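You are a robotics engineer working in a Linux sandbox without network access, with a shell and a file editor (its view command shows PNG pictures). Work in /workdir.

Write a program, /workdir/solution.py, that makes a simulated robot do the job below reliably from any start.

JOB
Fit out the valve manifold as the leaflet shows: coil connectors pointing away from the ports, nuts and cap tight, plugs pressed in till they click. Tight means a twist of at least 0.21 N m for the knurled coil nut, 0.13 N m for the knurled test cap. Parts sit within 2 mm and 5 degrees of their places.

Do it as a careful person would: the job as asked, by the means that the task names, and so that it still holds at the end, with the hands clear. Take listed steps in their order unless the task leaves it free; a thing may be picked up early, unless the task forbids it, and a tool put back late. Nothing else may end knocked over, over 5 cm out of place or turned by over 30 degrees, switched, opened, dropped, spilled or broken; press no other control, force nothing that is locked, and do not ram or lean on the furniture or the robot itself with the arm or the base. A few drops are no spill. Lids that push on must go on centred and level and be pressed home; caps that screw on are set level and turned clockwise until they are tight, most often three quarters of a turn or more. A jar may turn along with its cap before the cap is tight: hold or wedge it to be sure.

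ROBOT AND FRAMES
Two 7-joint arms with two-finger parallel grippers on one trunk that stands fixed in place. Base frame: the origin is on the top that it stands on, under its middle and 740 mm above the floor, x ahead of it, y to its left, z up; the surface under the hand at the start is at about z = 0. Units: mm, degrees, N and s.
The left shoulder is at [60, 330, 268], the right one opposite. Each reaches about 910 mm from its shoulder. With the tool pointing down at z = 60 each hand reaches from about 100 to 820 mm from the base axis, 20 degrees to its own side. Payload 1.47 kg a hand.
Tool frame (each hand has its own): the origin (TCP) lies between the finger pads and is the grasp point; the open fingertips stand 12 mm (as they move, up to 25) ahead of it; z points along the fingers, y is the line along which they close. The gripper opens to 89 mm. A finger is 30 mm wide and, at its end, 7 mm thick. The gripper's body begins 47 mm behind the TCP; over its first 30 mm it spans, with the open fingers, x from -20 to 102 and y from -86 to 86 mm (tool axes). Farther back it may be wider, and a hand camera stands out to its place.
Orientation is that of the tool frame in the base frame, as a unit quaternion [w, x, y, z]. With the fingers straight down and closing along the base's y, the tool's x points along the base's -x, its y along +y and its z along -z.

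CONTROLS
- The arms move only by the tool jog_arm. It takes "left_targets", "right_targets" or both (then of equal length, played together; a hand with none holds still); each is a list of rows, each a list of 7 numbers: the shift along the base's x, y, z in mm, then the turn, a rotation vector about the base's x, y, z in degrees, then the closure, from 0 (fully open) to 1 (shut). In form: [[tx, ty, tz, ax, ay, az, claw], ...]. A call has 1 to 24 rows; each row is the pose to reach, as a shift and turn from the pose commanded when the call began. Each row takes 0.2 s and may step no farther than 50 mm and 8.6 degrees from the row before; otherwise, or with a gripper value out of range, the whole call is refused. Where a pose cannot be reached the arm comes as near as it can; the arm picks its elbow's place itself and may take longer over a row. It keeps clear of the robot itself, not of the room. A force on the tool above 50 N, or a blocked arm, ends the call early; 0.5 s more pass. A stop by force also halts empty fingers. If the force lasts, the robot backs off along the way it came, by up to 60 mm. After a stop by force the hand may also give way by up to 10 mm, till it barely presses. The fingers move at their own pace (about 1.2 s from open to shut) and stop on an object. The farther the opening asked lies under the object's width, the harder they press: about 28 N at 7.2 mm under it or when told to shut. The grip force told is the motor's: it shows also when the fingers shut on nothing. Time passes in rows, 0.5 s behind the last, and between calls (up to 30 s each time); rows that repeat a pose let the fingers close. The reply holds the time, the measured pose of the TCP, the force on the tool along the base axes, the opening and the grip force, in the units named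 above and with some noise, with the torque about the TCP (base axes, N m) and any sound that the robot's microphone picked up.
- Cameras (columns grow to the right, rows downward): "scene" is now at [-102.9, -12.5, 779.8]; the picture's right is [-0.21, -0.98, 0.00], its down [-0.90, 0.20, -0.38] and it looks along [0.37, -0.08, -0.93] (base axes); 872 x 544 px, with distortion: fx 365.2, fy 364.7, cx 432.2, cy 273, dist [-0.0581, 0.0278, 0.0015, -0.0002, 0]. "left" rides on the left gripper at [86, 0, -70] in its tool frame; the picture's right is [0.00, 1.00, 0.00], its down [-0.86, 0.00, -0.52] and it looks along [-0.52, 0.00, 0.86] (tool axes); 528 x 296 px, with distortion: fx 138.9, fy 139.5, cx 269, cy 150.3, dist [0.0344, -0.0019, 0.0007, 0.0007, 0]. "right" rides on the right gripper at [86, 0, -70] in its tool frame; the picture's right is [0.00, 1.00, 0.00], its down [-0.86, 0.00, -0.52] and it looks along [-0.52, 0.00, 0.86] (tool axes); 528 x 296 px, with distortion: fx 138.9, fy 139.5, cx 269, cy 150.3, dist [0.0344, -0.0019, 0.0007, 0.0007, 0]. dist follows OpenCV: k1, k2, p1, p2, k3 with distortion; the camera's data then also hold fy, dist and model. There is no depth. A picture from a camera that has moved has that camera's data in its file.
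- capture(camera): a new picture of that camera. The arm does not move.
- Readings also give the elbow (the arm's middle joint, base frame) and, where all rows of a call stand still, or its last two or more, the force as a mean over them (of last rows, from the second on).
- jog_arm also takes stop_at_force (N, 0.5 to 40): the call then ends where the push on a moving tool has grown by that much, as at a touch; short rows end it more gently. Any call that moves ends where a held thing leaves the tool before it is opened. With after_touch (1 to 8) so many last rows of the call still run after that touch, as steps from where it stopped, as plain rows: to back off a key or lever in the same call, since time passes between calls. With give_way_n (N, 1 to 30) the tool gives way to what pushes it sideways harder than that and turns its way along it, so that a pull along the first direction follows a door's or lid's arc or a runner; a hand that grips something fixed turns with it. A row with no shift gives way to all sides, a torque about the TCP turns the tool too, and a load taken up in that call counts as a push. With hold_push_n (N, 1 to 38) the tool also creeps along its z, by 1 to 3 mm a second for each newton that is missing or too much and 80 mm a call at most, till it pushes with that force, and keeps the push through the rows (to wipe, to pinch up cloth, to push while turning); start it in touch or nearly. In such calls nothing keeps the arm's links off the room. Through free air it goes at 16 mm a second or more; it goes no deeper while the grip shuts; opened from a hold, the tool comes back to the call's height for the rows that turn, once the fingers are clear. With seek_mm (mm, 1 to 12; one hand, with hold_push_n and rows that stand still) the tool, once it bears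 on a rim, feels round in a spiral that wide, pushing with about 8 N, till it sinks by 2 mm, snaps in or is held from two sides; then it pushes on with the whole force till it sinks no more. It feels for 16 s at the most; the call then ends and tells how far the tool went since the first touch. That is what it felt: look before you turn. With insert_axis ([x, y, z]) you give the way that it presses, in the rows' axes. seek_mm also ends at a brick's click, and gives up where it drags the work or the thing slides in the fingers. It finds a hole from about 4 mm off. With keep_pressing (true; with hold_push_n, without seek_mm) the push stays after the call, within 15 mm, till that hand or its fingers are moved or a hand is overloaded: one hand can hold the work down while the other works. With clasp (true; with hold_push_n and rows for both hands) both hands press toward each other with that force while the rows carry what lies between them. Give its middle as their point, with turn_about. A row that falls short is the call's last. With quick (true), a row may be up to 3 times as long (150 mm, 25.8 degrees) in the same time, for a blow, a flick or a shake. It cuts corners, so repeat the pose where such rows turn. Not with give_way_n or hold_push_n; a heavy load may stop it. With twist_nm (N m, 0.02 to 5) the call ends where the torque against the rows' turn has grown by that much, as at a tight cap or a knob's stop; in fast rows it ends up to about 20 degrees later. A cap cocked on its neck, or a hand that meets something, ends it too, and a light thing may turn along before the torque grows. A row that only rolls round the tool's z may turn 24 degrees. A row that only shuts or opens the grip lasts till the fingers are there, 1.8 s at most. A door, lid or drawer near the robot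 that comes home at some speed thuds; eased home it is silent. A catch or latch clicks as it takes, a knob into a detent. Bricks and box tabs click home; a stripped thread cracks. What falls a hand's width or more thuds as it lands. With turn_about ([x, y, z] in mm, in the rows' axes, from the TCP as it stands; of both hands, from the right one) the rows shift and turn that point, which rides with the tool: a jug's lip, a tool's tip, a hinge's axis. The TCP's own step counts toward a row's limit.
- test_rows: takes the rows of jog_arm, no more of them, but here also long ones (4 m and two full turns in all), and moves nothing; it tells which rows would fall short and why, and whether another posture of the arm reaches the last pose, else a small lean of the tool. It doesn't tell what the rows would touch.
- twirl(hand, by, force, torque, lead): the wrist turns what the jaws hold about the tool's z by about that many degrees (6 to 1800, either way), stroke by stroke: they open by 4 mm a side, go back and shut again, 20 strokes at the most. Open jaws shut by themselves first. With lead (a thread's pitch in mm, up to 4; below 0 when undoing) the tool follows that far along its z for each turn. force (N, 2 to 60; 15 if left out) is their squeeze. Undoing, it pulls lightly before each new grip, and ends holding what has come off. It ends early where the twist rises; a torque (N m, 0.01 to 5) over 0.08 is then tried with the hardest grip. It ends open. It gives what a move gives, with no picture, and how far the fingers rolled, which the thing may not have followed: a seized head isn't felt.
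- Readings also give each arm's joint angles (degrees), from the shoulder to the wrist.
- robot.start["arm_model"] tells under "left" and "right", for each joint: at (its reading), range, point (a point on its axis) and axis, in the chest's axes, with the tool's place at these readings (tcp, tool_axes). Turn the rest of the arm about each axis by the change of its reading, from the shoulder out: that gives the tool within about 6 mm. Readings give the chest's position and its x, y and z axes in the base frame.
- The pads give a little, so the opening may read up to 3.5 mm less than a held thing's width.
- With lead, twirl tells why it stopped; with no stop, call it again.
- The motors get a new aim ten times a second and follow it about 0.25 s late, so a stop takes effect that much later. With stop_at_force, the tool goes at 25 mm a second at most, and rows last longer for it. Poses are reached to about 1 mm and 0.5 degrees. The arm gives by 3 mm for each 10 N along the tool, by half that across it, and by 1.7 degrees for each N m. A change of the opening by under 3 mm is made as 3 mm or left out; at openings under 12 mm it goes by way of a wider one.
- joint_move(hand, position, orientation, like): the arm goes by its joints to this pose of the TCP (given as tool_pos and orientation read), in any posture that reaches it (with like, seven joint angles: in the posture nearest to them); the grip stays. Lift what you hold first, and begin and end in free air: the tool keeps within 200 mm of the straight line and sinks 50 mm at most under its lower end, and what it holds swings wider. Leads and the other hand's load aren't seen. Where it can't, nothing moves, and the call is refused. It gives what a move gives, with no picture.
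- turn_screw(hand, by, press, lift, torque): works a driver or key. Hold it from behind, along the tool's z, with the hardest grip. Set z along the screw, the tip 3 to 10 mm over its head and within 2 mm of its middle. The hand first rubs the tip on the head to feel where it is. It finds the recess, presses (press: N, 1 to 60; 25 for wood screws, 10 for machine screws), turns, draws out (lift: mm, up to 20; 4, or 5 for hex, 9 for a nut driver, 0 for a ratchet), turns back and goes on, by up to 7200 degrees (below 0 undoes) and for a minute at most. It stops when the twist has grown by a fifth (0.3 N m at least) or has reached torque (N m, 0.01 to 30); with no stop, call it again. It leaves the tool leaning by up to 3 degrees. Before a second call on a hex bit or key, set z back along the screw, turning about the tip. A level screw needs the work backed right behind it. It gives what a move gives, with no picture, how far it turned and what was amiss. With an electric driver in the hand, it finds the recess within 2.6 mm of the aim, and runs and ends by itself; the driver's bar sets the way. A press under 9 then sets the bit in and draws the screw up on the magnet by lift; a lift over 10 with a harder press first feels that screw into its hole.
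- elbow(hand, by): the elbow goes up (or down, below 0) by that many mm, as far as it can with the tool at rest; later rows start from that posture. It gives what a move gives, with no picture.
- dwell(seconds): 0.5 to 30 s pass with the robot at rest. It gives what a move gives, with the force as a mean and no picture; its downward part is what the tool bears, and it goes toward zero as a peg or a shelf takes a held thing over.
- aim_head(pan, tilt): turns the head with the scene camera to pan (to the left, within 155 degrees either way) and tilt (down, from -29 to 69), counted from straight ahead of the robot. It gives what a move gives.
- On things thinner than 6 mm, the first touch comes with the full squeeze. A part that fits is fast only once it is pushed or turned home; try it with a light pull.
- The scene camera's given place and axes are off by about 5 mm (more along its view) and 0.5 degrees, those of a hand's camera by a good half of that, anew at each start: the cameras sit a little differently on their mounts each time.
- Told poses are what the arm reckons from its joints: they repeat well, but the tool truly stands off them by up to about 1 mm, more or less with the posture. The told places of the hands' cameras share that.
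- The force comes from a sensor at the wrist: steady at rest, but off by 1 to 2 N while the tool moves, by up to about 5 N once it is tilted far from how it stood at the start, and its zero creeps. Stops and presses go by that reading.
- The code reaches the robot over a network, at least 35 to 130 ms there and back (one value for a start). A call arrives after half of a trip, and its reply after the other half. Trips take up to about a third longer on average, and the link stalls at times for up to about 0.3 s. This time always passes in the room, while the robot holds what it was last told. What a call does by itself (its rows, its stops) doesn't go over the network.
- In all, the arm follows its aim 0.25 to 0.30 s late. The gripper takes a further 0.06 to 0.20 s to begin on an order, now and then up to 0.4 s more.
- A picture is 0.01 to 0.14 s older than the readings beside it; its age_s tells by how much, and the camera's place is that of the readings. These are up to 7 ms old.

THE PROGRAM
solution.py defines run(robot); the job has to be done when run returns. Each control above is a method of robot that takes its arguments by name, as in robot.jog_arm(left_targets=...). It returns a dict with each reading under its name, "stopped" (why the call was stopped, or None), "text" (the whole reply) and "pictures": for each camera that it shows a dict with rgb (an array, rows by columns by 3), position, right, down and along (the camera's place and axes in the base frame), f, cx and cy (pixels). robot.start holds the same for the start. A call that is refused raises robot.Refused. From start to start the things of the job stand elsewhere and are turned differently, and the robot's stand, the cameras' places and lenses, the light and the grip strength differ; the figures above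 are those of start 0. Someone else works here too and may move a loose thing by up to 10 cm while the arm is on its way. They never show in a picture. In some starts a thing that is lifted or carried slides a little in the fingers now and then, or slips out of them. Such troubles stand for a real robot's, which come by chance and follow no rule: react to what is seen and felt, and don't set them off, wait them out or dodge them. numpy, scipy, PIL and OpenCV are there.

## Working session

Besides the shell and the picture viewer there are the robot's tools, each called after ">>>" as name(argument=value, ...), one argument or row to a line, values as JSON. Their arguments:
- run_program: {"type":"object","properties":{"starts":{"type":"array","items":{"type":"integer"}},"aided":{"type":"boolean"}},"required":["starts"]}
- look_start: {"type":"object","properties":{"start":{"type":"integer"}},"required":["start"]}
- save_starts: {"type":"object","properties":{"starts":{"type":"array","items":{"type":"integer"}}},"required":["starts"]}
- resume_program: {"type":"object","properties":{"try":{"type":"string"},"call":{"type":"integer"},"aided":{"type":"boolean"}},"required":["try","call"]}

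Start 0 reads:
clock: 0.0
left_tool_pos: [438.6, 148.5, 263.3]
left_orientation: [0.001, 0.001, 1.0, -0.001]
left_ft_force: [0.0, 0.0, 0.0]
left_moment: [0.0, 0.0, 0.0]
left_width: 88.8
left_gripper_force: 0.1
left_joint angles: [39.7, -11.1, -13.1, 122.6, -2.7, 68.1, -152.2]
left_elbow: [63.0, 342.9, 565.0]
right_tool_pos: [484.7, -332.1, 250.8]
right_orientation: [0.0, 0.0, 1.0, 0.0]
right_ft_force: [0.0, 0.0, 0.0]
right_moment: [0.0, 0.0, 0.0]
right_width: 88.8
right_gripper_force: 0.0
right_joint angles: [78.4, -30.1, -67.1, 121.7, -28.9, 73.2, -156.5]
right_elbow: [81.1, -466.0, 532.0]
chest position: [0.0, 0.0, 267.9]
chest axes: [[1.0, -0.0002, 0.0], [0.0002, 1.0, 0.0], [0.0, 0.0, 1.0]]
head pan, tilt: [-12.4, 67.8]
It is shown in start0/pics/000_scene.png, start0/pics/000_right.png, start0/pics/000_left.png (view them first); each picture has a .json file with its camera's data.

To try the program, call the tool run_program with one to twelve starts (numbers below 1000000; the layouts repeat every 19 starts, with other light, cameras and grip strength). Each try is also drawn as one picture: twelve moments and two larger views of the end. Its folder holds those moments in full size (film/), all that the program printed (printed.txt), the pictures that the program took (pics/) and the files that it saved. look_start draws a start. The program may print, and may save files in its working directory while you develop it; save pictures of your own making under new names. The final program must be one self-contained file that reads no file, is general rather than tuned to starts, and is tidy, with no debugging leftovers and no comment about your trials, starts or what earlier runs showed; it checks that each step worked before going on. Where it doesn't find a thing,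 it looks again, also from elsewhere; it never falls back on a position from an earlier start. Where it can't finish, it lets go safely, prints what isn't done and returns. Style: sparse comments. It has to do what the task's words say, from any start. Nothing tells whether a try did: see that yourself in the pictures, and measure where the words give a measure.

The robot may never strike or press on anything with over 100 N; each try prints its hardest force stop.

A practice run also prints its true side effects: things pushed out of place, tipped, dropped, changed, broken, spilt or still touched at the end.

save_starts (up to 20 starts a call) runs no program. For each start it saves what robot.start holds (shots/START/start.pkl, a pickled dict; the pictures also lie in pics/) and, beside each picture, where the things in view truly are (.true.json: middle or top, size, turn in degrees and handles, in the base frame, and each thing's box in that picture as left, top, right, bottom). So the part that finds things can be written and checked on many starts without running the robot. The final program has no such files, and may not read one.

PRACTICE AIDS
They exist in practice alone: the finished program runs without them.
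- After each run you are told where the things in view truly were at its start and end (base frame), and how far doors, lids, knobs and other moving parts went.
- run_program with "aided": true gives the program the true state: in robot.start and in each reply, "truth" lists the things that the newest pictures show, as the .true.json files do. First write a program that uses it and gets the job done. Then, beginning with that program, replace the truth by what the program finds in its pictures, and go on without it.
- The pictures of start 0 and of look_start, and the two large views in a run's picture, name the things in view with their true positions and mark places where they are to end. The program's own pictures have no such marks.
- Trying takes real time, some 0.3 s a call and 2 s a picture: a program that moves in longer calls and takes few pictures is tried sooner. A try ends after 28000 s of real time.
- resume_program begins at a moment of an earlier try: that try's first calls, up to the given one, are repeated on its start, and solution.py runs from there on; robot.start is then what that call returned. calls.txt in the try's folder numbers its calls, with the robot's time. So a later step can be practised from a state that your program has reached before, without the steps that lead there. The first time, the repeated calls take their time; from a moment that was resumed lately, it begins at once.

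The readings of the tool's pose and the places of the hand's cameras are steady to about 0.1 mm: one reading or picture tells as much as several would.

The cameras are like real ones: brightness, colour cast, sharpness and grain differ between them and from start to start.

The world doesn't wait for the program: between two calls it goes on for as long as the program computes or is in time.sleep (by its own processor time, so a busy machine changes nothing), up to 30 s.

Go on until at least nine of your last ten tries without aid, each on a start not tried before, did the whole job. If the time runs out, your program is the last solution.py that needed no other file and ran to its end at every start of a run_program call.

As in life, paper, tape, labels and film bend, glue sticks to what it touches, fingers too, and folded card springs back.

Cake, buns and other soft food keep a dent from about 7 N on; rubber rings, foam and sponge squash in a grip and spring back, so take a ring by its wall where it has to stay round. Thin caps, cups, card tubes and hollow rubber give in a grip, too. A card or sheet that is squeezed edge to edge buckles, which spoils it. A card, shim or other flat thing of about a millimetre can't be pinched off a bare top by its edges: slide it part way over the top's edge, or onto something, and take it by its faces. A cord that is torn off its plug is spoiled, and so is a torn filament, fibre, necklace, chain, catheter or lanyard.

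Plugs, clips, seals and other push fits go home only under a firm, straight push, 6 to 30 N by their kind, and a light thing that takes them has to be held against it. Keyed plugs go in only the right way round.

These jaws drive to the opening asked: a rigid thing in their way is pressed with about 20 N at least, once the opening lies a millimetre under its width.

```bash
cd /workdir; ls -laR . | head -50; cat start0/pics/*.json; nproc; free -g; python3 -V; pip list 2>/dev/null
```

```text
.:
total 16
drwxr-xr-x  4 agent agent 4096 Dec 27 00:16 .
drwxr-xr-x 22 root  root  4096 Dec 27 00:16 ..
drwxr-xr-x  2 agent agent 4096 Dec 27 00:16 pics
drwxr-xr-x  3 agent agent 4096 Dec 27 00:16 start0

./pics:
total 8
drwxr-xr-x 2 agent agent 4096 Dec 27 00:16 .
drwxr-xr-x 4 agent agent 4096 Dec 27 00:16 ..

./start0:
total 12
drwxr-xr-x 3 agent agent 4096 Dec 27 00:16 .
drwxr-xr-x 4 agent agent 4096 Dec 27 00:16 ..
drwxr-xr-x 2 agent agent 4096 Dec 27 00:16 pics

./start0/pics:
total 1028
drwxr-xr-x 2 agent agent   4096 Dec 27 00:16 .
drwxr-xr-x 3 agent agent   4096 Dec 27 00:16 ..
-rw-r--r-- 1 agent agent    272 Jan  1  1970 000_left.json
-rw-r--r-- 1 agent agent 220566 Jan  1  1970 000_left.png
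-rw-r--r-- 1 agent agent    269 Jan  1  1970 000_right.json
-rw-r--r-- 1 agent agent 207882 Jan  1  1970 000_right.png
-rw-r--r-- 1 agent agent    276 Jan  1  1970 000_scene.json
-rw-r--r-- 1 agent agent 601958 Jan  1  1970 000_scene.png
{"position": [351.0, 149.4, 333.0], "right": [0.0034, 1.0, -0.0006], "down": [0.8554, -0.0026, 0.5179], "along": [0.5179, -0.0023, -0.8554], "f": 138.9, "cx": 269.0, "cy": 150.3, "fy": 139.5, "dist": [0.0344, -0.0019, 0.0007, 0.0007, 0], "model": "radial", "age_s": 0.031}{"position": [398.5, -331.2, 319.7], "right": [0.0019, 1.0, 0.0007], "down": [0.856, -0.002, 0.5169], "along": [0.5169, -0.0004, -0.856], "f": 138.9, "cx": 269.0, "cy": 150.3, "fy": 139.5, "dist": [0.0344, -0.0019, 0.0007, 0.0007, 0], "model": "radial", "age_s": 0.022}{"position": [-102.9, -12.5, 779.8], "right": [-0.2142, -0.9768, 0.0], "down": [-0.9046, 0.1984, -0.3772], "along": [0.3684, -0.0808, -0.9261], "f": 365.2, "cx": 432.2, "cy": 273.0, "fy": 364.7, "dist": [-0.0581, 0.0278, 0.0015, -0.0002, 0], "model": "radial", "age_s": 0.039}2
               total        used        free      shared  buff/cache   available
Mem:               3           0           3           0           0           3
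Swap:              0           0           0
Python 3.13.15
```

View /workdir/start0/pics/000_scene.png

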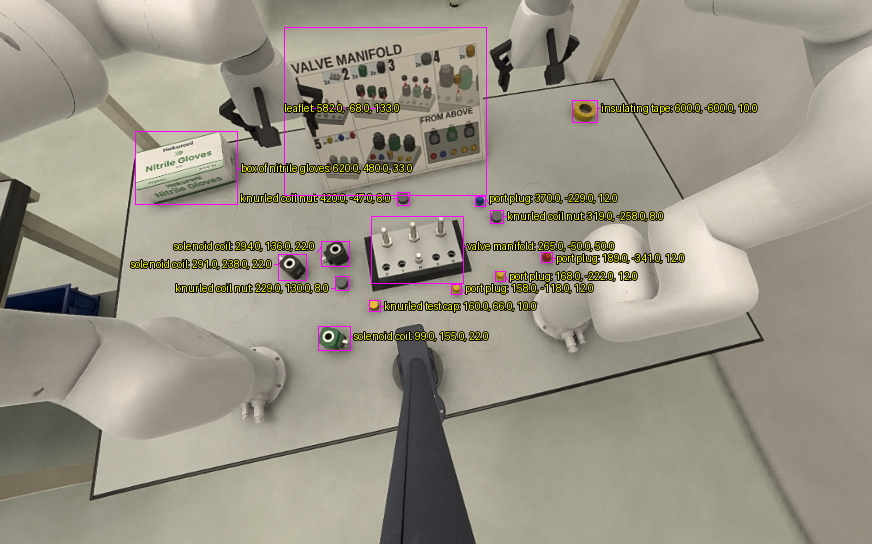

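View /workdir/start0/pics/000_right.png

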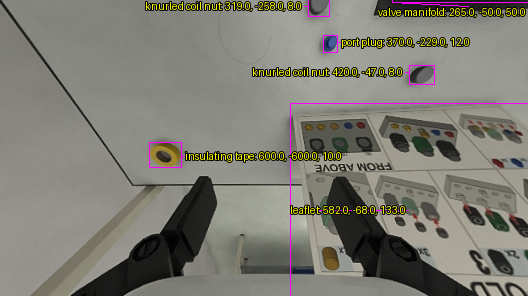

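View /workdir/start0/pics/000_left.png

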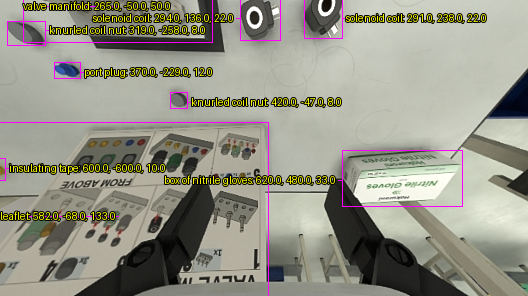

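>>> save_starts(
  starts=[0,1,2,3,4,5,6,7,8,9,10,11,12,13,14,15,16,17,18],
)

```text
shots/0: start.pkl, pics/000_scene.true.json, pics/000_right.true.json, pics/000_left.true.json
shots/1: start.pkl, pics/000_scene.true.json, pics/000_right.true.json, pics/000_left.true.json
shots/2: start.pkl, pics/000_scene.true.json, pics/000_right.true.json, pics/000_left.true.json
shots/3: start.pkl, pics/000_scene.true.json, pics/000_right.true.json, pics/000_left.true.json
shots/4: start.pkl, pics/000_scene.true.json, pics/000_right.true.json, pics/000_left.true.json
shots/5: start.pkl, pics/000_scene.true.json, pics/000_right.true.json, pics/000_left.true.json
shots/6: start.pkl, pics/000_scene.true.json, pics/000_right.true.json, pics/000_left.true.json
shots/7: start.pkl, pics/000_scene.true.json, pics/000_right.true.json, pics/000_left.true.json
shots/8: start.pkl, pics/000_scene.true.json, pics/000_right.true.json, pics/000_left.true.json
shots/9: start.pkl, pics/000_scene.true.json, pics/000_right.true.json, pics/000_left.true.json
shots/10: start.pkl, pics/000_scene.true.json, pics/000_right.true.json, pics/000_left.true.json
shots/11: start.pkl, pics/000_scene.true.json, pics/000_right.true.json, pics/000_left.true.json
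shots/12: start.pkl, pics/000_scene.true.json, pics/000_right.true.json, pics/000_left.true.json
shots/13: start.pkl, pics/000_scene.true.json, pics/000_right.true.json, pics/000_left.true.json
shots/14: start.pkl, pics/000_scene.true.json, pics/000_right.true.json, pics/000_left.true.json
shots/15: start.pkl, pics/000_scene.true.json, pics/000_right.true.json, pics/000_left.true.json
shots/16: start.pkl, pics/000_scene.true.json, pics/000_right.true.json, pics/000_left.true.json
shots/17: start.pkl, pics/000_scene.true.json, pics/000_right.true.json, pics/000_left.true.json
shots/18: start.pkl, pics/000_scene.true.json, pics/000_right.true.json, pics/000_left.true.json
```

```bash
cd /workdir; ls shots/0 shots/0/pics; cat shots/0/pics/000_scene.true.json; python3 -c "
import pickle
d=pickle.load(open('shots/0/start.pkl','rb'))
for k,v in d.items():
    if k!='pictures': print(k,':',v)
for k,v in d['pictures'].items(): print(k,{a:(b if a!='rgb' else b.shape) for a,b in v.items()})
"; python3 -c "
import cv2,scipy,numpy,PIL;print(cv2.__version__,scipy.__version__,numpy.__version__,PIL.__version__)"; python3 -c "import matplotlib"; python3 -c "import torch"; python3 -c "import sklearn"; which gcc g++ cc
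```

```text
shots/0:
pics
start.pkl

shots/0/pics:
000_left.json
000_left.png
000_left.true.json
000_right.json
000_right.png
000_right.true.json
000_scene.json
000_scene.png
000_scene.true.json
{"time_s": 0.0, "things": [{"name": "solenoid coil", "centre": [294.0, 136.0, 22.0], "size": [38.0, 57.0, 44.0], "yaw": 17.0, "tilt": 0, "foot_top_z": [0.0, 44.0], "box": [321, 241, 349, 266]}, {"name": "solenoid coil", "centre": [99.0, 155.0, 22.0], "size": [38.0, 57.0, 44.0], "yaw": 155.0, "tilt": 0, "foot_top_z": [0.0, 44.0], "box": [318, 326, 350, 350]}, {"name": "solenoid coil", "centre": [291.0, 238.0, 22.0], "size": [38.0, 57.0, 44.0], "yaw": -46.0, "tilt": 0, "foot_top_z": [0.0, 44.0], "box": [278, 254, 306, 280]}, {"name": "knurled coil nut", "centre": [229.0, 130.0, 8.0], "size": [28.0, 28.0, 16.0], "yaw": -145.0, "tilt": 0, "foot_top_z": [0.0, 16.0], "box": [335, 276, 348, 290]}, {"name": "knurled coil nut", "centre": [319.0, -258.0, 8.0], "size": [28.0, 28.0, 16.0], "yaw": -179.0, "tilt": 0, "foot_top_z": [0.0, 16.0], "box": [490, 210, 503, 223]}, {"name": "knurled coil nut", "centre": [420.0, -47.0, 8.0], "size": [28.0, 28.0, 16.0], "yaw": 40.0, "tilt": 0, "foot_top_z": [0.0, 16.0], "box": [397, 192, 409, 205]}, {"name": "knurled test cap", "centre": [160.0, 66.0, 10.0], "size": [22.0, 22.0, 19.0], "yaw": 12.0, "tilt": 0, "foot_top_z": [0.0, 19.0], "box": [369, 300, 380, 311]}, {"name": "port plug", "centre": [189.0, -341.0, 12.0], "size": [23.0, 23.0, 23.0], "yaw": 144.0, "tilt": 0, "foot_top_z": [0.0, 23.0], "box": [541, 252, 552, 262]}, {"name": "port plug", "centre": [370.0, -229.0, 12.0], "size": [23.0, 23.0, 23.0], "yaw": -57.0, "tilt": 0, "foot_top_z": [0.0, 23.0], "box": [475, 196, 485, 206]}, {"name": "port plug", "centre": [168.0, -222.0, 12.0], "size": [23.0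, 23.0, 23.0], "yaw": 148.0, "tilt": 0, "foot_top_z": [0.0, 23.0], "box": [495, 271, 505, 281]}, {"name": "port plug", "centre": [158.0, -118.0, 12.0], "size": [23.0, 23.0, 23.0], "yaw": 162.0, "tilt": 0, "foot_top_z": [0.0, 23.0], "box": [451, 284, 461, 294]}, {"name": "leaflet", "centre": [582.0, -68.0, 133.0], "size": [420.0, 193.0, 265.0], "yaw": -87.0, "tilt": 0, "foot_top_z": [0.0, 265.0], "box": [284, 27, 486, 195]}, {"name": "valve manifold", "centre": [265.0, -50.0, 50.0], "size": [190.0, 110.0, 94.0], "yaw": -90.0, "tilt": 0, "foot_top_z": [3.0, 97.0], "box": [371, 216, 463, 283]}, {"name": "insulating tape", "centre": [600.0, -600.0, 10.0], "size": [62.0, 62.0, 19.0], "yaw": -90.0, "tilt": 0, "foot_top_z": [0.0, 19.0], "box": [572, 100, 597, 122]}, {"name": "box of nitrile gloves", "centre": [620.0, 480.0, 33.0], "size": [215.0, 122.0, 66.0], "yaw": -84.0, "tilt": 0, "foot_top_z": [0.0, 66.0], "box": [135, 131, 237, 204]}]}stopped : None
text : clock: 0.0
left_tool_pos: [438.6, 148.5, 263.3]
left_orientation: [0.001, 0.001, 1.0, -0.001]
left_ft_force: [0.0, 0.0, 0.0]
left_moment: [0.0, 0.0, 0.0]
left_width: 88.8
left_gripper_force: 0.1
left_joint angles: [39.7, -11.1, -13.1, 122.6, -2.7, 68.1, -152.2]
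left_elbow: [63.0, 342.9, 565.0]
right_tool_pos: [484.7, -332.1, 250.8]
right_orientation: [0.0, 0.0, 1.0, 0.0]
right_ft_force: [0.0, 0.0, 0.0]
right_moment: [0.0, 0.0, 0.0]
right_width: 88.8
right_gripper_force: 0.0
right_joint angles: [78.4, -30.1, -67.1, 121.7, -28.9, 73.2, -156.5]
right_elbow: [81.1, -466.0, 532.0]
chest position: [0.0, 0.0, 267.9]
chest axes: [[1.0, -0.0002, 0.0], [0.0002, 1.0, 0.0], [0.0, 0.0, 1.0]]
head pan, tilt: [-12.4, 67.8]
clock : 0.0
left_tool_pos : [438.6, 148.5, 263.3]
left_orientation : [0.001, 0.001, 1.0, -0.001]
left_ft_force : [0.0, 0.0, 0.0]
left_moment : [0.0, 0.0, 0.0]
left_width : 88.8
left_gripper_force : 0.1
left_joint angles : [39.7, -11.1, -13.1, 122.6, -2.7, 68.1, -152.2]
left_elbow : [63.0, 342.9, 565.0]
right_tool_pos : [484.7, -332.1, 250.8]
right_orientation : [0.0, 0.0, 1.0, 0.0]
right_ft_force : [0.0, 0.0, 0.0]
right_moment : [0.0, 0.0, 0.0]
right_width : 88.8
right_gripper_force : 0.0
right_joint angles : [78.4, -30.1, -67.1, 121.7, -28.9, 73.2, -156.5]
right_elbow : [81.1, -466.0, 532.0]
chest position : [0.0, 0.0, 267.9]
chest axes : [[1.0, -0.0002, 0.0], [0.0002, 1.0, 0.0], [0.0, 0.0, 1.0]]
head pan, tilt : [-12.4, 67.8]
arm_model : {'left': {'at': [39.71, -11.11, -13.09, 122.65, -2.67, 68.11, -152.25], 'range': [[-175.0, 175.0], [-116.0, 118.0], [-175.0, 175.0], [-3.0, 181.0], [-175.0, 175.0], [-95.0, 178.0], [-175.0, 175.0]], 'point': [[60.0, 330.0, 0.0], [60.0, 330.0, 0.0], [16.6, 366.1, 287.5], [62.8, 343.1, 297.4], [371.0, 184.3, 242.1], [371.0, 184.3, 242.1], [438.4, 148.7, 145.2]], 'axis': [[0.0, 0.0, -1.0], [0.6389, 0.7693, 0.0], [0.1482, -0.1231, -0.9813], [0.4513, 0.8913, -0.0436], [-0.8209, 0.4339, 0.3714], [0.4671, 0.8842, -0.0004], [-0.0012, 0.0011, 1.0]], 'slides': [False, False, False, False, False, False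, False], 'tcp': [438.5, 148.6, -4.6], 'tool_axes': [[-1.0, 0.0016, -0.0012], [0.0016, 1.0, -0.0011], [0.0012, -0.0011, -1.0]]}, 'right': {'at': [78.42, -30.08, -67.15, 121.7, -28.85, 73.19, -156.54], 'range': [[-175.0, 175.0], [-116.0, 118.0], [-175.0, 175.0], [-3.0, 181.0], [-175.0, 175.0], [-95.0, 178.0], [-175.0, 175.0]], 'point': [[60.0, -330.0, 0.0], [60.0, -330.0, 0.0], [30.5, -473.9, 253.6], [81.4, -466.3, 263.8], [415.2, -362.4, 229.7], [415.2, -362.4, 229.7], [484.9, -332.2, 132.7]], 'axis': [[0.0, 0.0, 1.0], [-0.9796, 0.2008, 0.0], [-0.1006, -0.491, 0.8653], [-0.2203, 0.8592, 0.4618], [0.8783, 0.3807, -0.2892], [-0.3977, 0.9175, -0.0001], [0.0, -0.0001, -1.0]], 'slides': [False, False, False, False, False, False, False], 'tcp': [484.9, -332.2, -17.1], 'tool_axes': [[-1.0, 0.0005, 0.0], [0.0005, 1.0, -0.0001], [0.0, -0.0001, -1.0]]}}
scene {'position': array([-102.9,  -12.5,  779.8]), 'right': array([-0.2142, -0.9768,  0.    ]), 'down': array([-0.9046,  0.1984, -0.3772]), 'along': array([ 0.3684, -0.0808, -0.9261]), 'f': 365.2, 'cx': 432.2, 'cy': 273.0, 'fy': 364.7, 'dist': array([-0.0581,  0.0278,  0.0015, -0.0002,  0.    ]), 'model': 'radial', 'age_s': 0.039, 'rgb': (544, 872, 3)}
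right {'position': array([ 398.5, -331.2,  319.7]), 'right': array([1.9e-03, 1.0e+00, 7.0e-04]), 'down': array([ 0.856 , -0.002 ,  0.5169]), 'along': array([ 5.169e-01, -4.000e-04, -8.560e-01]), 'f': 138.9, 'cx': 269.0, 'cy': 150.3, 'fy': 139.5, 'dist': array([ 0.0344, -0.0019,  0.0007,  0.0007,  0.    ]), 'model': 'radial', 'age_s': 0.022, 'rgb': (296, 528, 3)}
left {'position': array([351. , 149.4, 333. ]), 'right': array([ 3.4e-03,  1.0e+00, -6.0e-04]), 'down': array([ 0.8554, -0.0026,  0.5179]), 'along': array([ 0.5179, -0.0023, -0.8554]), 'f': 138.9, 'cx': 269.0, 'cy': 150.3, 'fy': 139.5, 'dist': array([ 0.0344, -0.0019,  0.0007,  0.0007,  0.    ]), 'model': 'radial', 'age_s': 0.031, 'rgb': (296, 528, 3)}
4.12.0 1.16.1 2.3.5 12.3.0Traceback (most recent call last):
  File "<string>", line 1, in <module>
    import matplotlib
ModuleNotFoundError: No module named 'matplotlib'
Traceback (most recent call last):
  File "<string>", line 1, in <module>
    import torch
ModuleNotFoundError: No module named 'torch'
Traceback (most recent call last):
  File "<string>", line 1, in <module>
    import sklearn
ModuleNotFoundError: No module named 'sklearn'
which: no gcc in (/usr/local/sbin:/usr/local/bin:/usr/sbin:/usr/bin:/sbin:/bin)
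which: no g++ in (/usr/local/sbin:/usr/local/bin:/usr/sbin:/usr/bin:/sbin:/bin)
which: no cc in (/usr/local/sbin:/usr/local/bin:/usr/sbin:/usr/bin:/sbin:/bin)
```

View /workdir/shots/0/pics/000_scene.png

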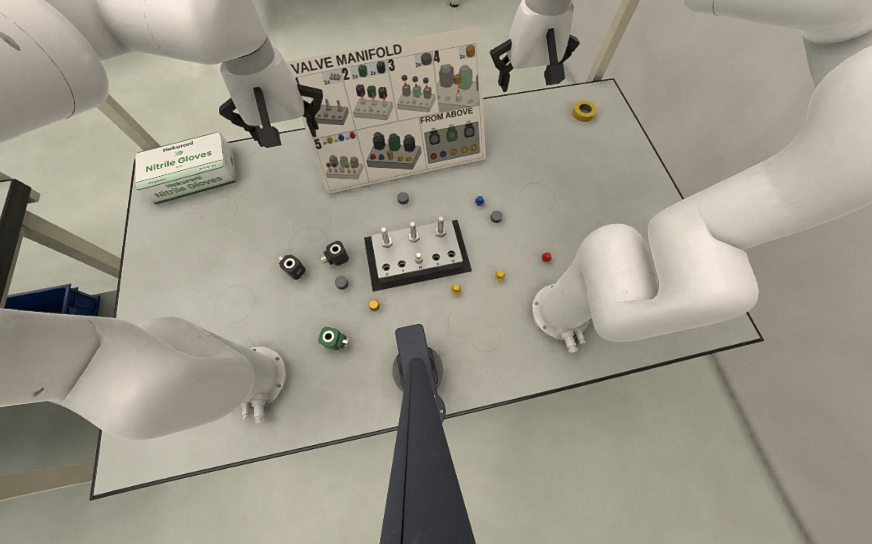

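```bash
cd /workdir; mkdir -p v; cat > mont.py <<'E'
import cv2,numpy as np,json
ims=[]
for s in range(19):
    im=cv2.imread(f'shots/{s}/pics/000_scene.png')
    c=cv2.resize(im[0:400,170:700],None,fx=1.2,fy=1.2,interpolation=cv2.INTER_CUBIC)
    cv2.putText(c,str(s),(5,30),0,1,(0,0,255),2)
    ims.append(c)
ims.append(ims[0]*0)
for k in range(0,20,6):
    sub=ims[k:k+6]
    while len(sub)<6: sub.append(ims[0]*0)
    cv2.imwrite(f'v/m{k//6}.jpg',np.vstack([np.hstack(sub[:3]),np.hstack(sub[3:])]),[1,90])
im=cv2.imread('shots/0/pics/000_scene.png')
cv2.imwrite('v/z.png',cv2.resize(im[20:360,260:570],None,fx=3.5,fy=3.5,interpolation=cv2.INTER_CUBIC))
for s in range(19):
    t=json.load(open(f'shots/{s}/pics/000_scene.true.json'))['things']
    print(s,' | '.join(f"{x['name'].split()[-1]} {x['centre'][0]:.0f},{x['centre'][1]:.0f}"+(f" y{x['yaw']:.0f} {x['size']}" if x['name'] in('leaflet','valve manifold') else '') for x in t))
E
python3 mont.py
```

```text
0 coil 294,136 | coil 99,155 | coil 291,238 | nut 229,130 | nut 319,-258 | nut 420,-47 | cap 160,66 | plug 189,-341 | plug 370,-229 | plug 168,-222 | plug 158,-118 | leaflet 582,-68 y-87 [420.0, 193.0, 265.0] | manifold 265,-50 y-90 [190.0, 110.0, 94.0] | tape 600,-600 | gloves 620,480
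1 coil 438,-120 | coil 162,196 | coil 296,233 | nut 263,-339 | nut 175,-317 | nut 387,-300 | cap 359,86 | plug 151,46 | plug 134,-202 | plug 178,-271 | plug 337,132 | leaflet 596,-68 y-93 [420.0, 193.0, 265.0] | manifold 265,-50 y-90 [190.0, 110.0, 94.0]
2 coil 199,344 | coil 288,144 | coil 442,-48 | nut 386,-108 | nut 130,-159 | nut 355,-300 | cap 424,36 | plug 369,-1 | plug 104,-11 | plug 321,-445 | plug 363,89 | manifold 265,-50 y-90 [190.0, 110.0, 94.0] | leaflet 588,-49 y-89 [420.0, 193.0, 265.0] | gloves 620,480
3 coil 101,122 | coil 409,152 | coil 274,373 | nut 231,-250 | nut 369,-172 | nut 431,-235 | cap 315,286 | plug 161,-302 | plug 312,-314 | plug 113,39 | plug 263,-102 | leaflet 577,-9 y-88 [420.0, 193.0, 265.0] | manifold 265,50 y-90 [190.0, 110.0, 94.0]
4 coil 216,433 | coil 117,201 | coil 402,183 | nut 142,73 | nut 376,-160 | nut 266,-54 | cap 286,414 | plug 404,49 | plug 74,102 | plug 77,-36 | plug 86,-115 | leaflet 564,194 y-85 [420.0, 193.0, 265.0] | manifold 265,150 y-90 [190.0, 110.0, 94.0]
5 coil 371,242 | coil 124,148 | coil 393,338 | nut 427,-14 | nut 261,-247 | nut 140,-67 | cap 262,212 | plug 231,-184 | plug 113,-15 | plug 384,-126 | plug 158,-263 | leaflet 593,-30 y-92 [420.0, 193.0, 265.0] | manifold 265,50 y-90 [190.0, 110.0, 94.0]
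6 coil 136,654 | coil 251,617 | coil 9,488 | nut 5,125 | nut 95,232 | nut 190,9 | cap 337,446 | plug 344,84 | plug 81,-50 | plug 262,-38 | plug 340,388 | leaflet 544,323 y-87 [420.0, 193.0, 265.0] | manifold 215,300 y-90 [190.0, 110.0, 94.0]
7 coil 90,-94 | coil 441,79 | coil 365,125 | nut 324,-538 | nut 387,-161 | nut 426,-260 | cap 331,209 | plug 160,-142 | plug 386,-353 | plug 295,-309 | plug 59,-159 | leaflet 577,-182 y-93 [420.0, 193.0, 265.0] | manifold 265,-150 y-90 [190.0, 110.0, 94.0]
8 coil 225,-311 | coil 249,299 | coil 376,76 | nut 309,-474 | nut 323,-269 | nut 429,-149 | cap 434,-13 | plug 372,-74 | plug 476,-418 | plug 403,-214 | plug 423,-80 | leaflet 583,-133 y-91 [420.0, 193.0, 265.0] | manifold 265,-100 y-90 [190.0, 110.0, 94.0]
9 coil 319,322 | coil 117,70 | coil 424,304 | nut 274,-173 | nut 442,60 | nut 89,-143 | cap 164,193 | plug 305,-228 | plug 108,-14 | plug 355,-312 | plug 141,-205 | leaflet 599,158 y-89 [420.0, 193.0, 265.0] | manifold 265,50 y-90 [190.0, 110.0, 94.0]
10 coil 429,340 | coil 26,99 | coil 405,197 | nut 52,-192 | nut 385,-364 | nut 225,-369 | cap 192,274 | plug 401,-73 | plug 264,-216 | plug 316,-419 | plug 350,-277 | leaflet 587,-58 y-94 [420.0, 193.0, 265.0] | manifold 265,-50 y-90 [190.0, 110.0, 94.0]
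11 coil 102,151 | coil 300,254 | coil 213,453 | nut 286,-162 | nut 88,-232 | nut 389,-256 | cap 397,217 | plug 91,-75 | plug 232,-220 | plug 429,-180 | plug 42,-135 | leaflet 589,106 y-88 [420.0, 193.0, 265.0] | manifold 265,50 y-90 [190.0, 110.0, 94.0] | gloves 620,580
12 coil 385,162 | coil 382,310 | coil 291,-126 | nut 154,141 | nut 438,-88 | nut 346,-288 | cap 362,386 | plug 115,16 | plug 440,-139 | plug 43,-175 | plug 434,42 | leaflet 584,50 y-90 [420.0, 193.0, 265.0] | manifold 265,50 y-90 [190.0, 110.0, 94.0]
13 coil 407,353 | coil 120,140 | nut 279,59 | nut 382,-26 | nut 161,-24 | cap 413,290 | plug 416,37 | plug 228,4 | plug 37,98 | plug 409,115 | leaflet 581,226 y-92 [420.0, 193.0, 265.0] | manifold 265,250 y-90 [190.0, 110.0, 94.0] | tape 600,-300
14 coil 397,162 | coil 217,223 | coil 102,-13 | nut 129,-267 | nut 380,-14 | nut 83,-154 | cap 331,218 | plug 241,-200 | plug 365,-82 | plug 172,-158 | plug 218,-108 | leaflet 588,91 y-87 [420.0, 193.0, 265.0] | manifold 265,50 y-90 [190.0, 110.0, 94.0]
15 coil 251,314 | coil 338,531 | coil 414,175 | nut 84,-32 | nut 194,-239 | nut 107,-149 | cap 324,303 | plug 203,-108 | plug 409,76 | plug 306,-18 | plug 118,25 | leaflet 600,151 y-88 [420.0, 193.0, 265.0] | manifold 265,150 y-90 [190.0, 110.0, 94.0]
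16 coil 241,382 | coil 510,328 | coil 182,496 | nut 401,56 | nut 144,-116 | nut 394,9 | cap 397,426 | plug 144,178 | plug 292,-111 | plug 380,129 | plug 371,298 | leaflet 553,45 y-89 [420.0, 193.0, 265.0] | manifold 265,150 y-90 [190.0, 110.0, 94.0] | gloves 620,680
17 coil 302,128 | coil 100,205 | coil 367,217 | nut 125,-1 | nut 202,-223 | nut 383,-223 | cap 371,-29 | plug 260,-326 | plug 417,-160 | plug 393,-92 | plug 330,-364 | leaflet 567,-58 y-90 [420.0, 193.0, 265.0] | manifold 265,-50 y-90 [190.0, 110.0, 94.0] | tape 600,-600
18 coil 91,108 | coil 262,318 | coil 350,-14 | nut 362,302 | nut 394,-92 | nut 162,153 | cap 401,136 | plug 130,-143 | plug 142,-55 | plug 185,-61 | plug 290,-51 | leaflet 578,129 y-96 [420.0, 193.0, 265.0] | manifold 265,150 y-90 [190.0, 110.0, 94.0] | tape 600,-400
```

View /workdir/v/z.png

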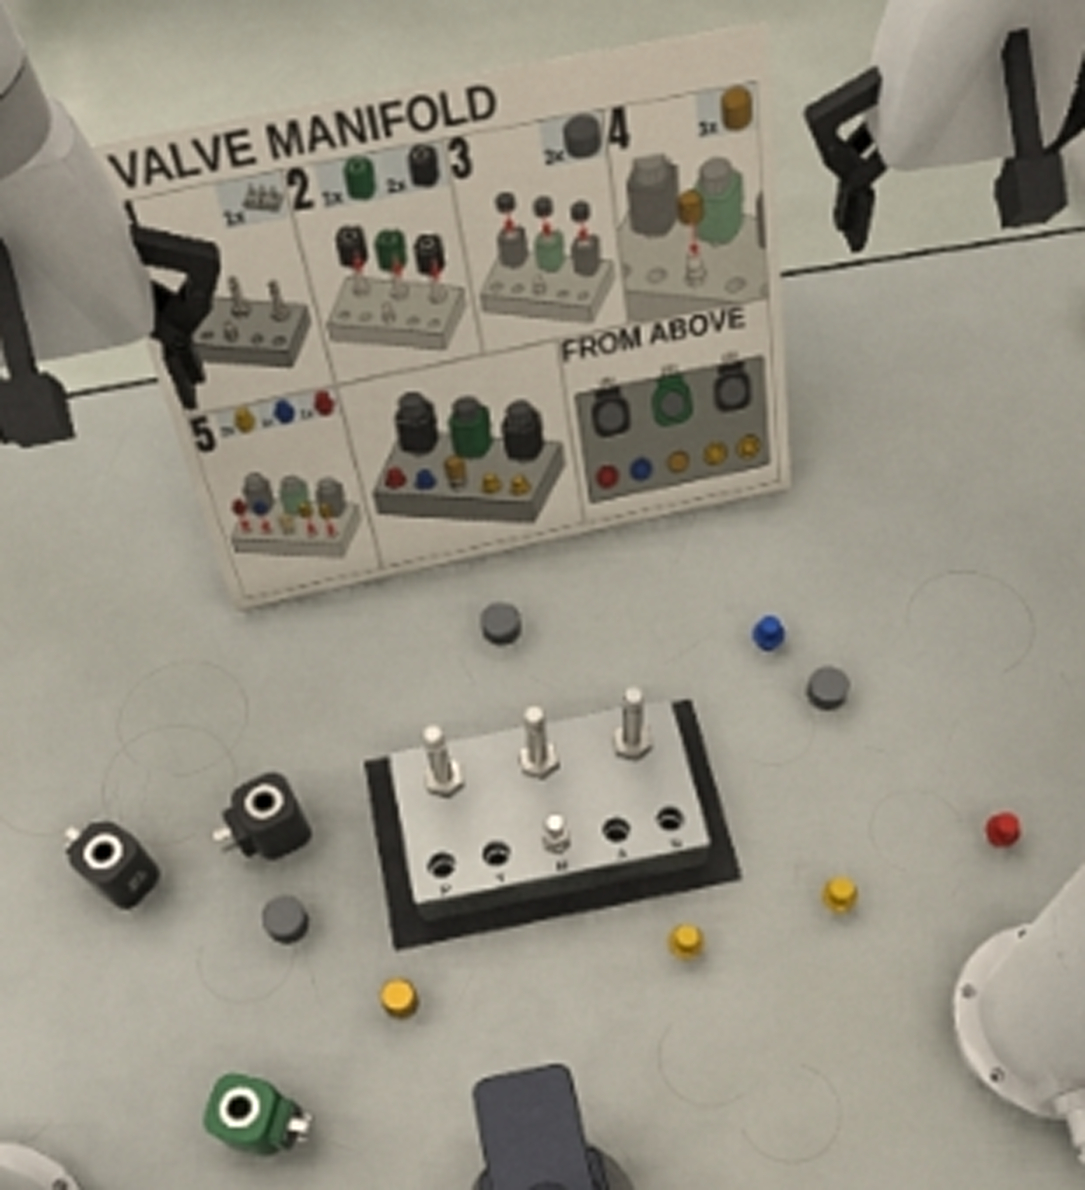

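View /workdir/v/m0.jpg

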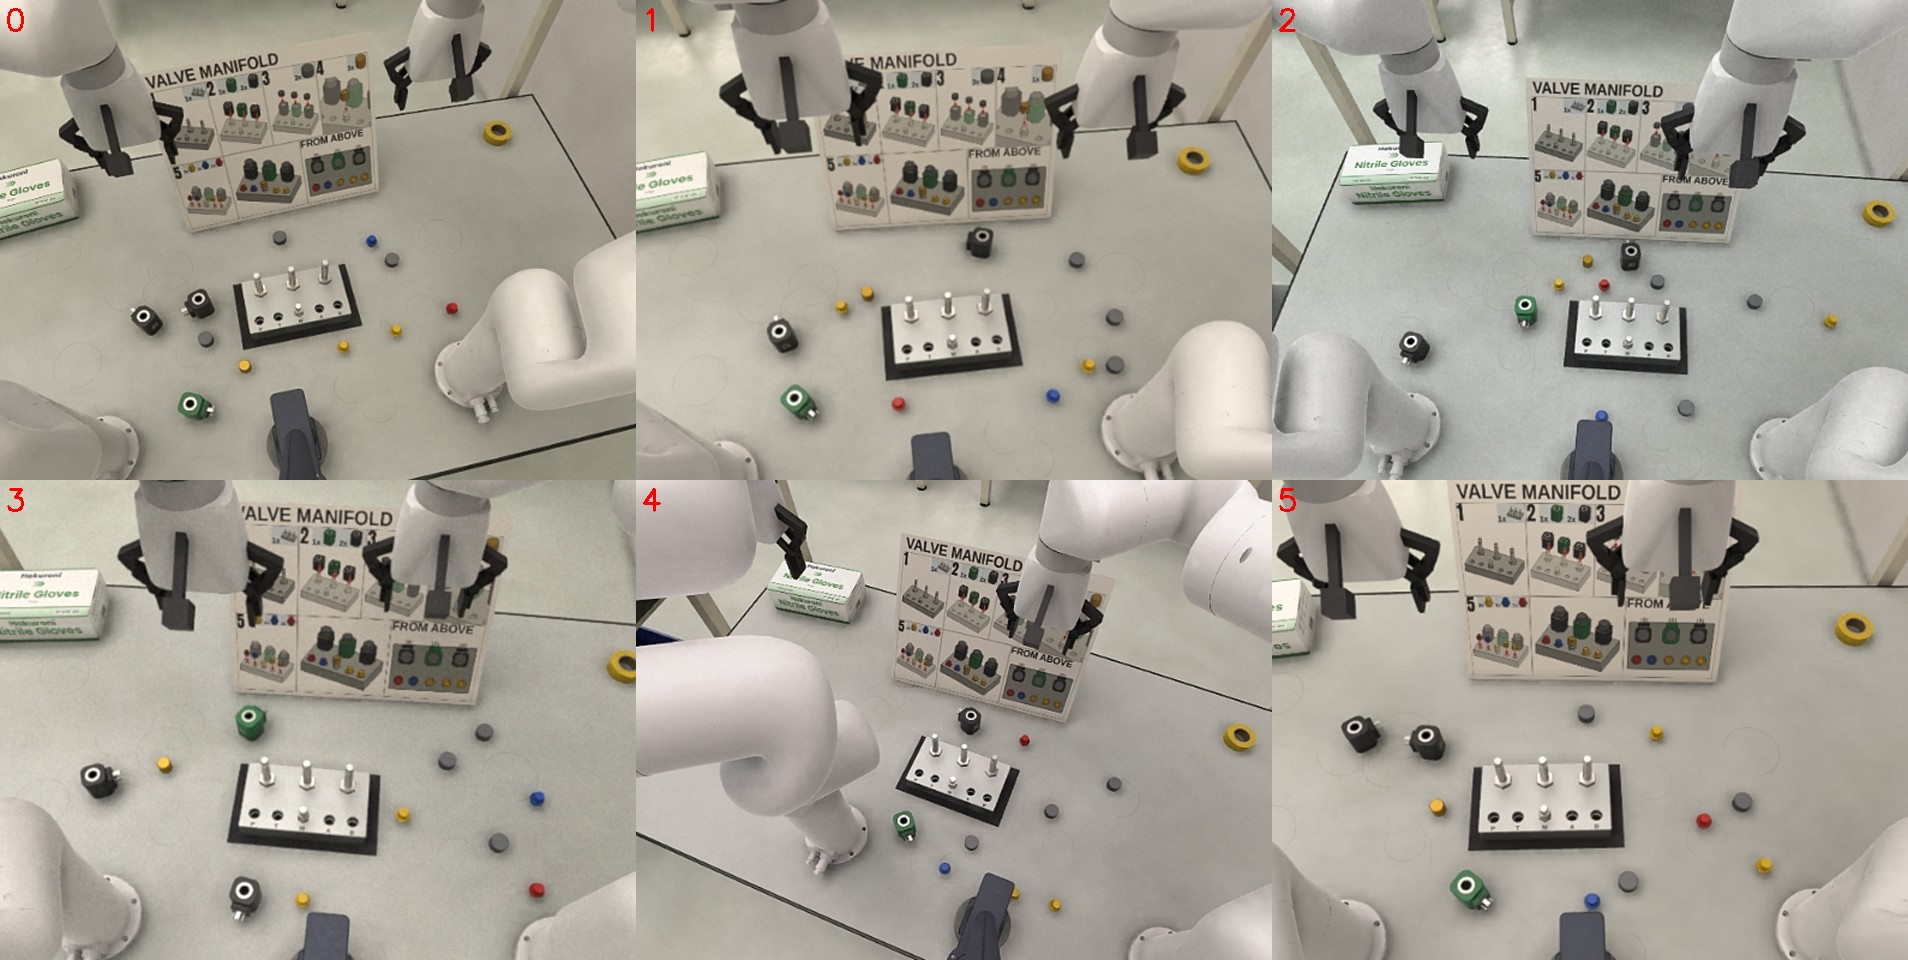

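View /workdir/v/m1.jpg

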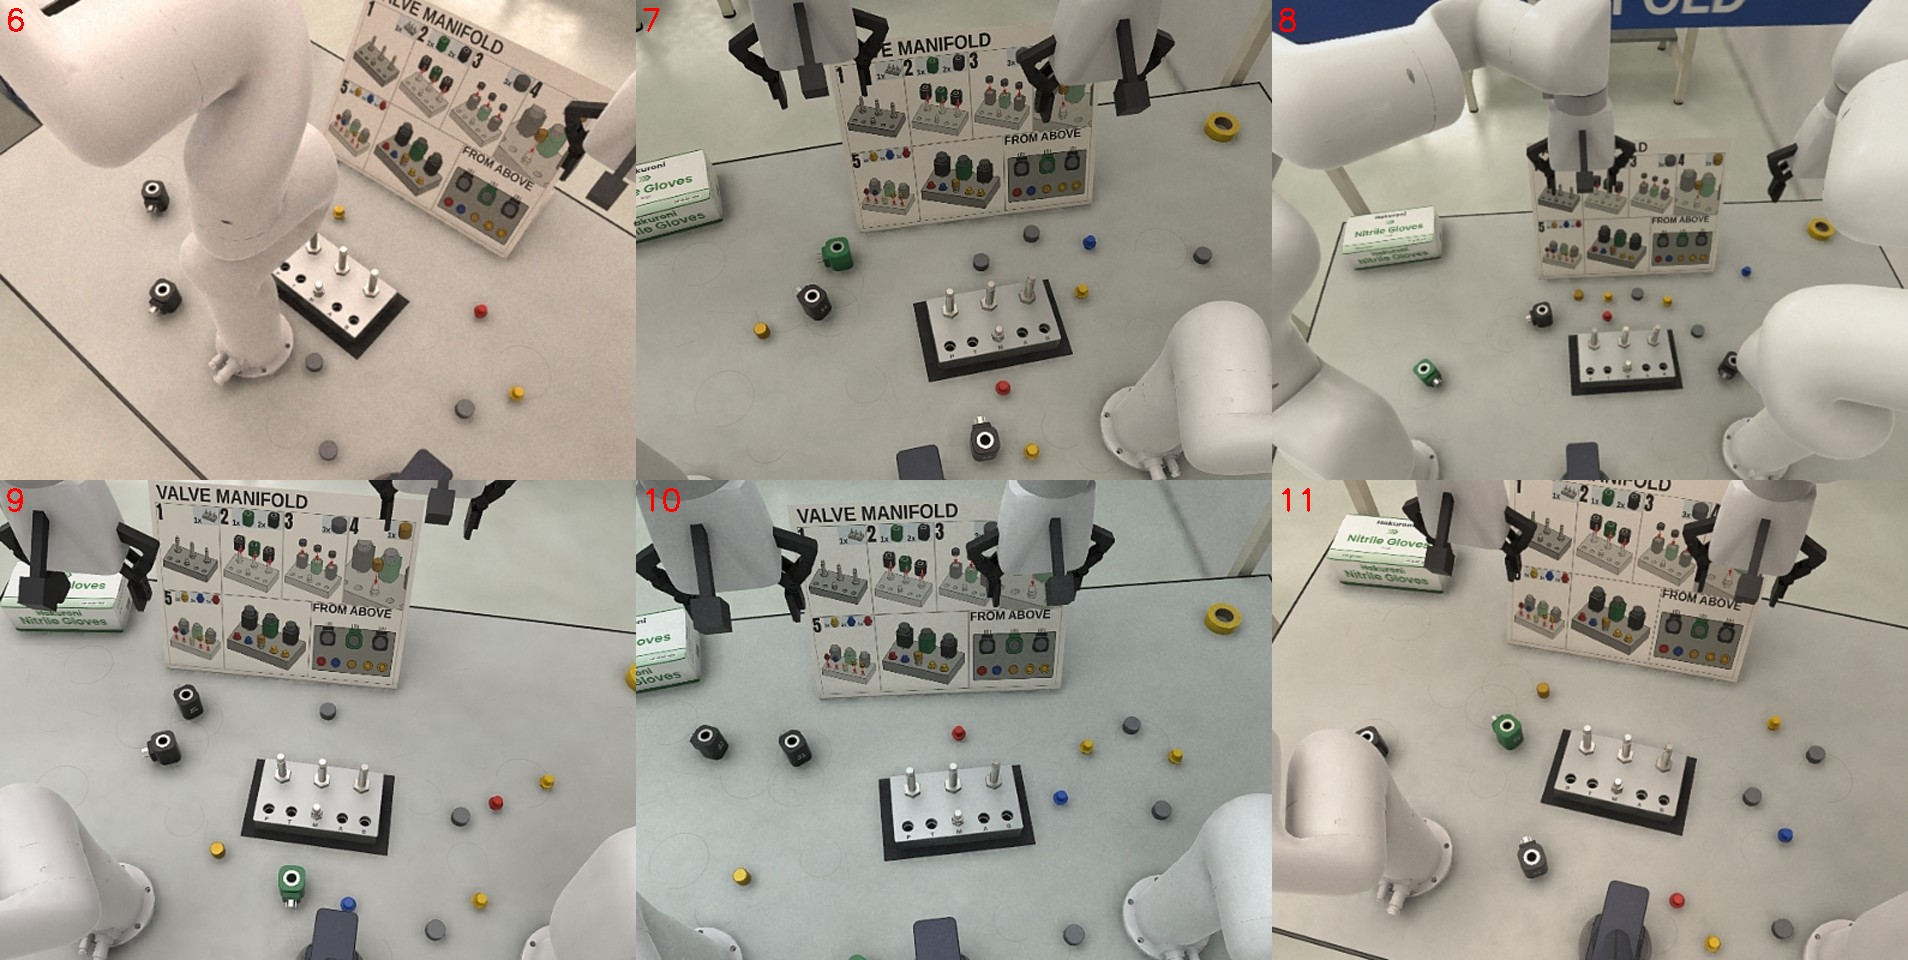

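View /workdir/v/m2.jpg

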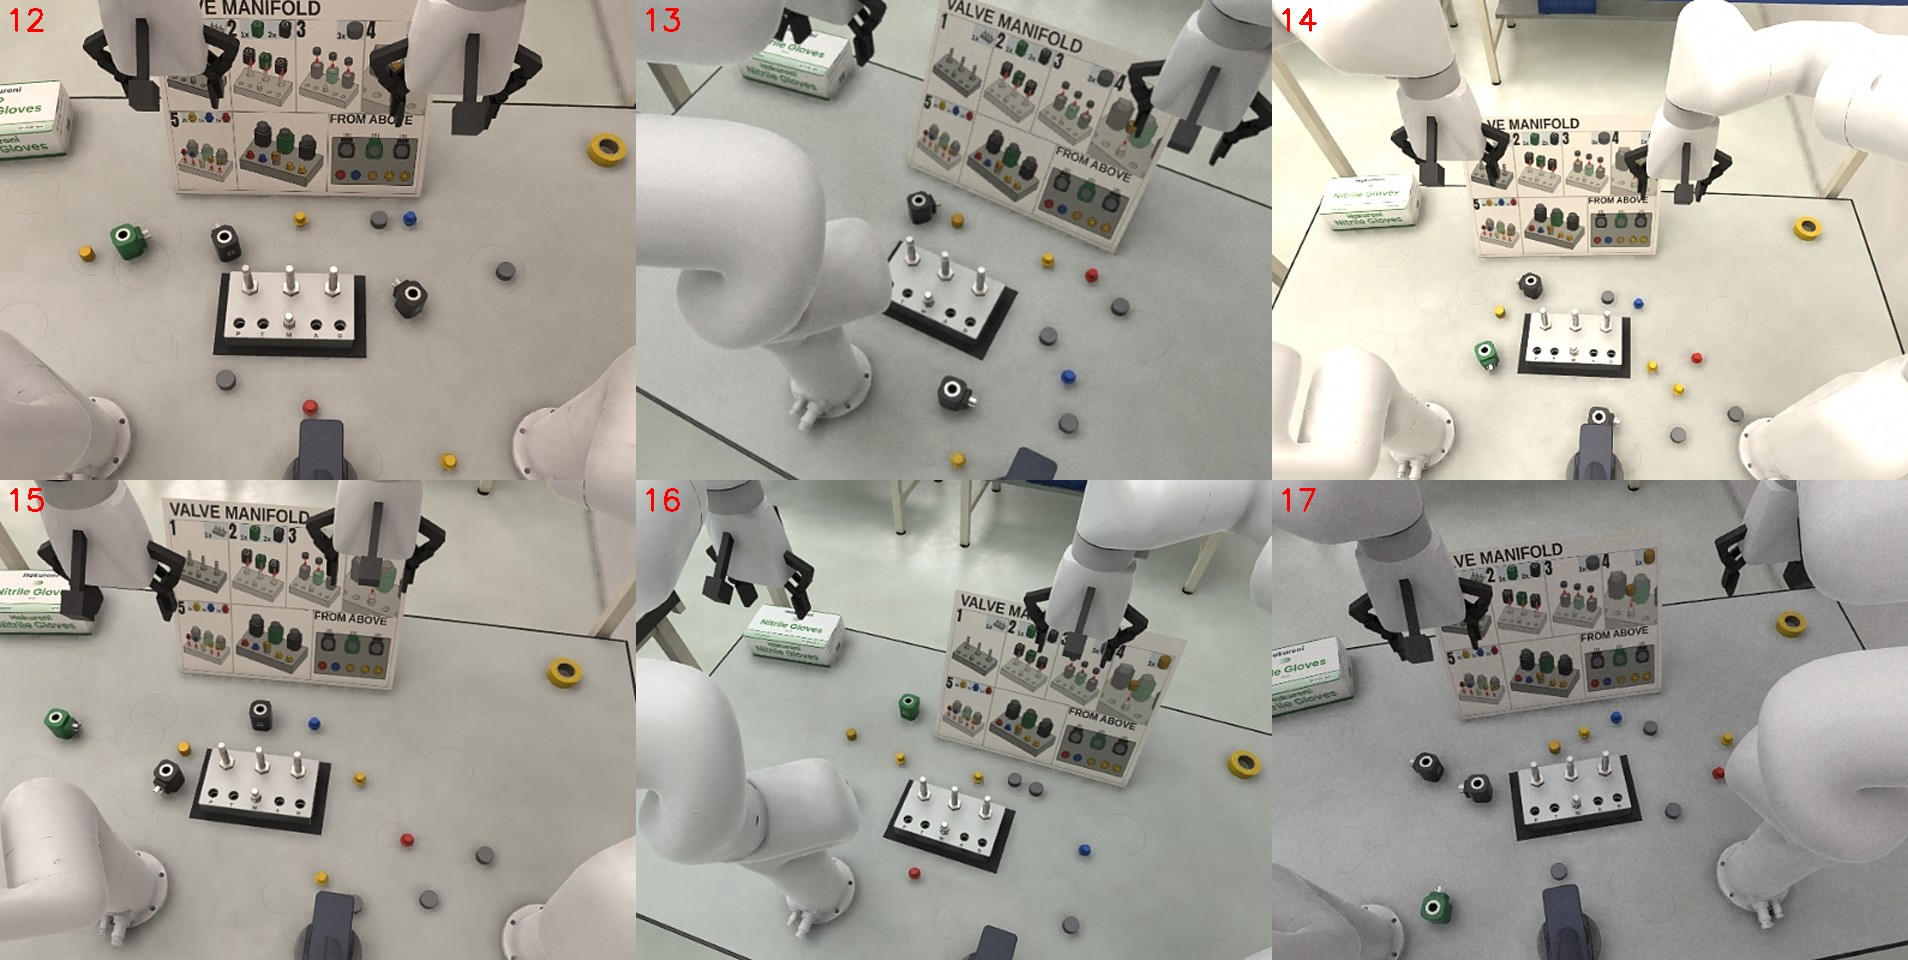

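>>> look_start(
  start=6,
)

```text
clock: 0.0
left_tool_pos: [68.5, 730.5, 347.3]
left_orientation: [0.0, 0.0, 1.0, 0.0]
left_ft_force: [0.0, 0.0, 0.0]
left_moment: [0.0, 0.0, 0.0]
left_width: 88.8
left_gripper_force: 0.0
left_joint angles: [-86.9, -15.0, -1.6, 113.0, -0.5, 82.1, 91.6]
left_elbow: [57.0, 305.0, 565.0]
right_tool_pos: [389.5, 42.9, 315.8]
right_orientation: [0.0, 0.001, 1.0, 0.0]
right_ft_force: [0.0, 0.0, 0.0]
right_moment: [0.0, 0.0, 0.0]
right_width: 88.8
right_gripper_force: 0.0
right_joint angles: [43.8, 3.6, 4.9, 98.3, -0.3, 78.1, -131.2]
right_elbow: [108.0, -278.2, 557.2]
chest position: [0.1, 0.2, 267.9]
chest axes: [[1.0, -0.0002, 0.0], [0.0002, 1.0, 0.0], [0.0, 0.0, 1.0]]
head pan, tilt: [41.3, 65.8]
pictures: runs/002_start6/pics/000_scene.png, runs/002_start6/pics/000_right.png, runs/002_start6/pics/000_left.png
```

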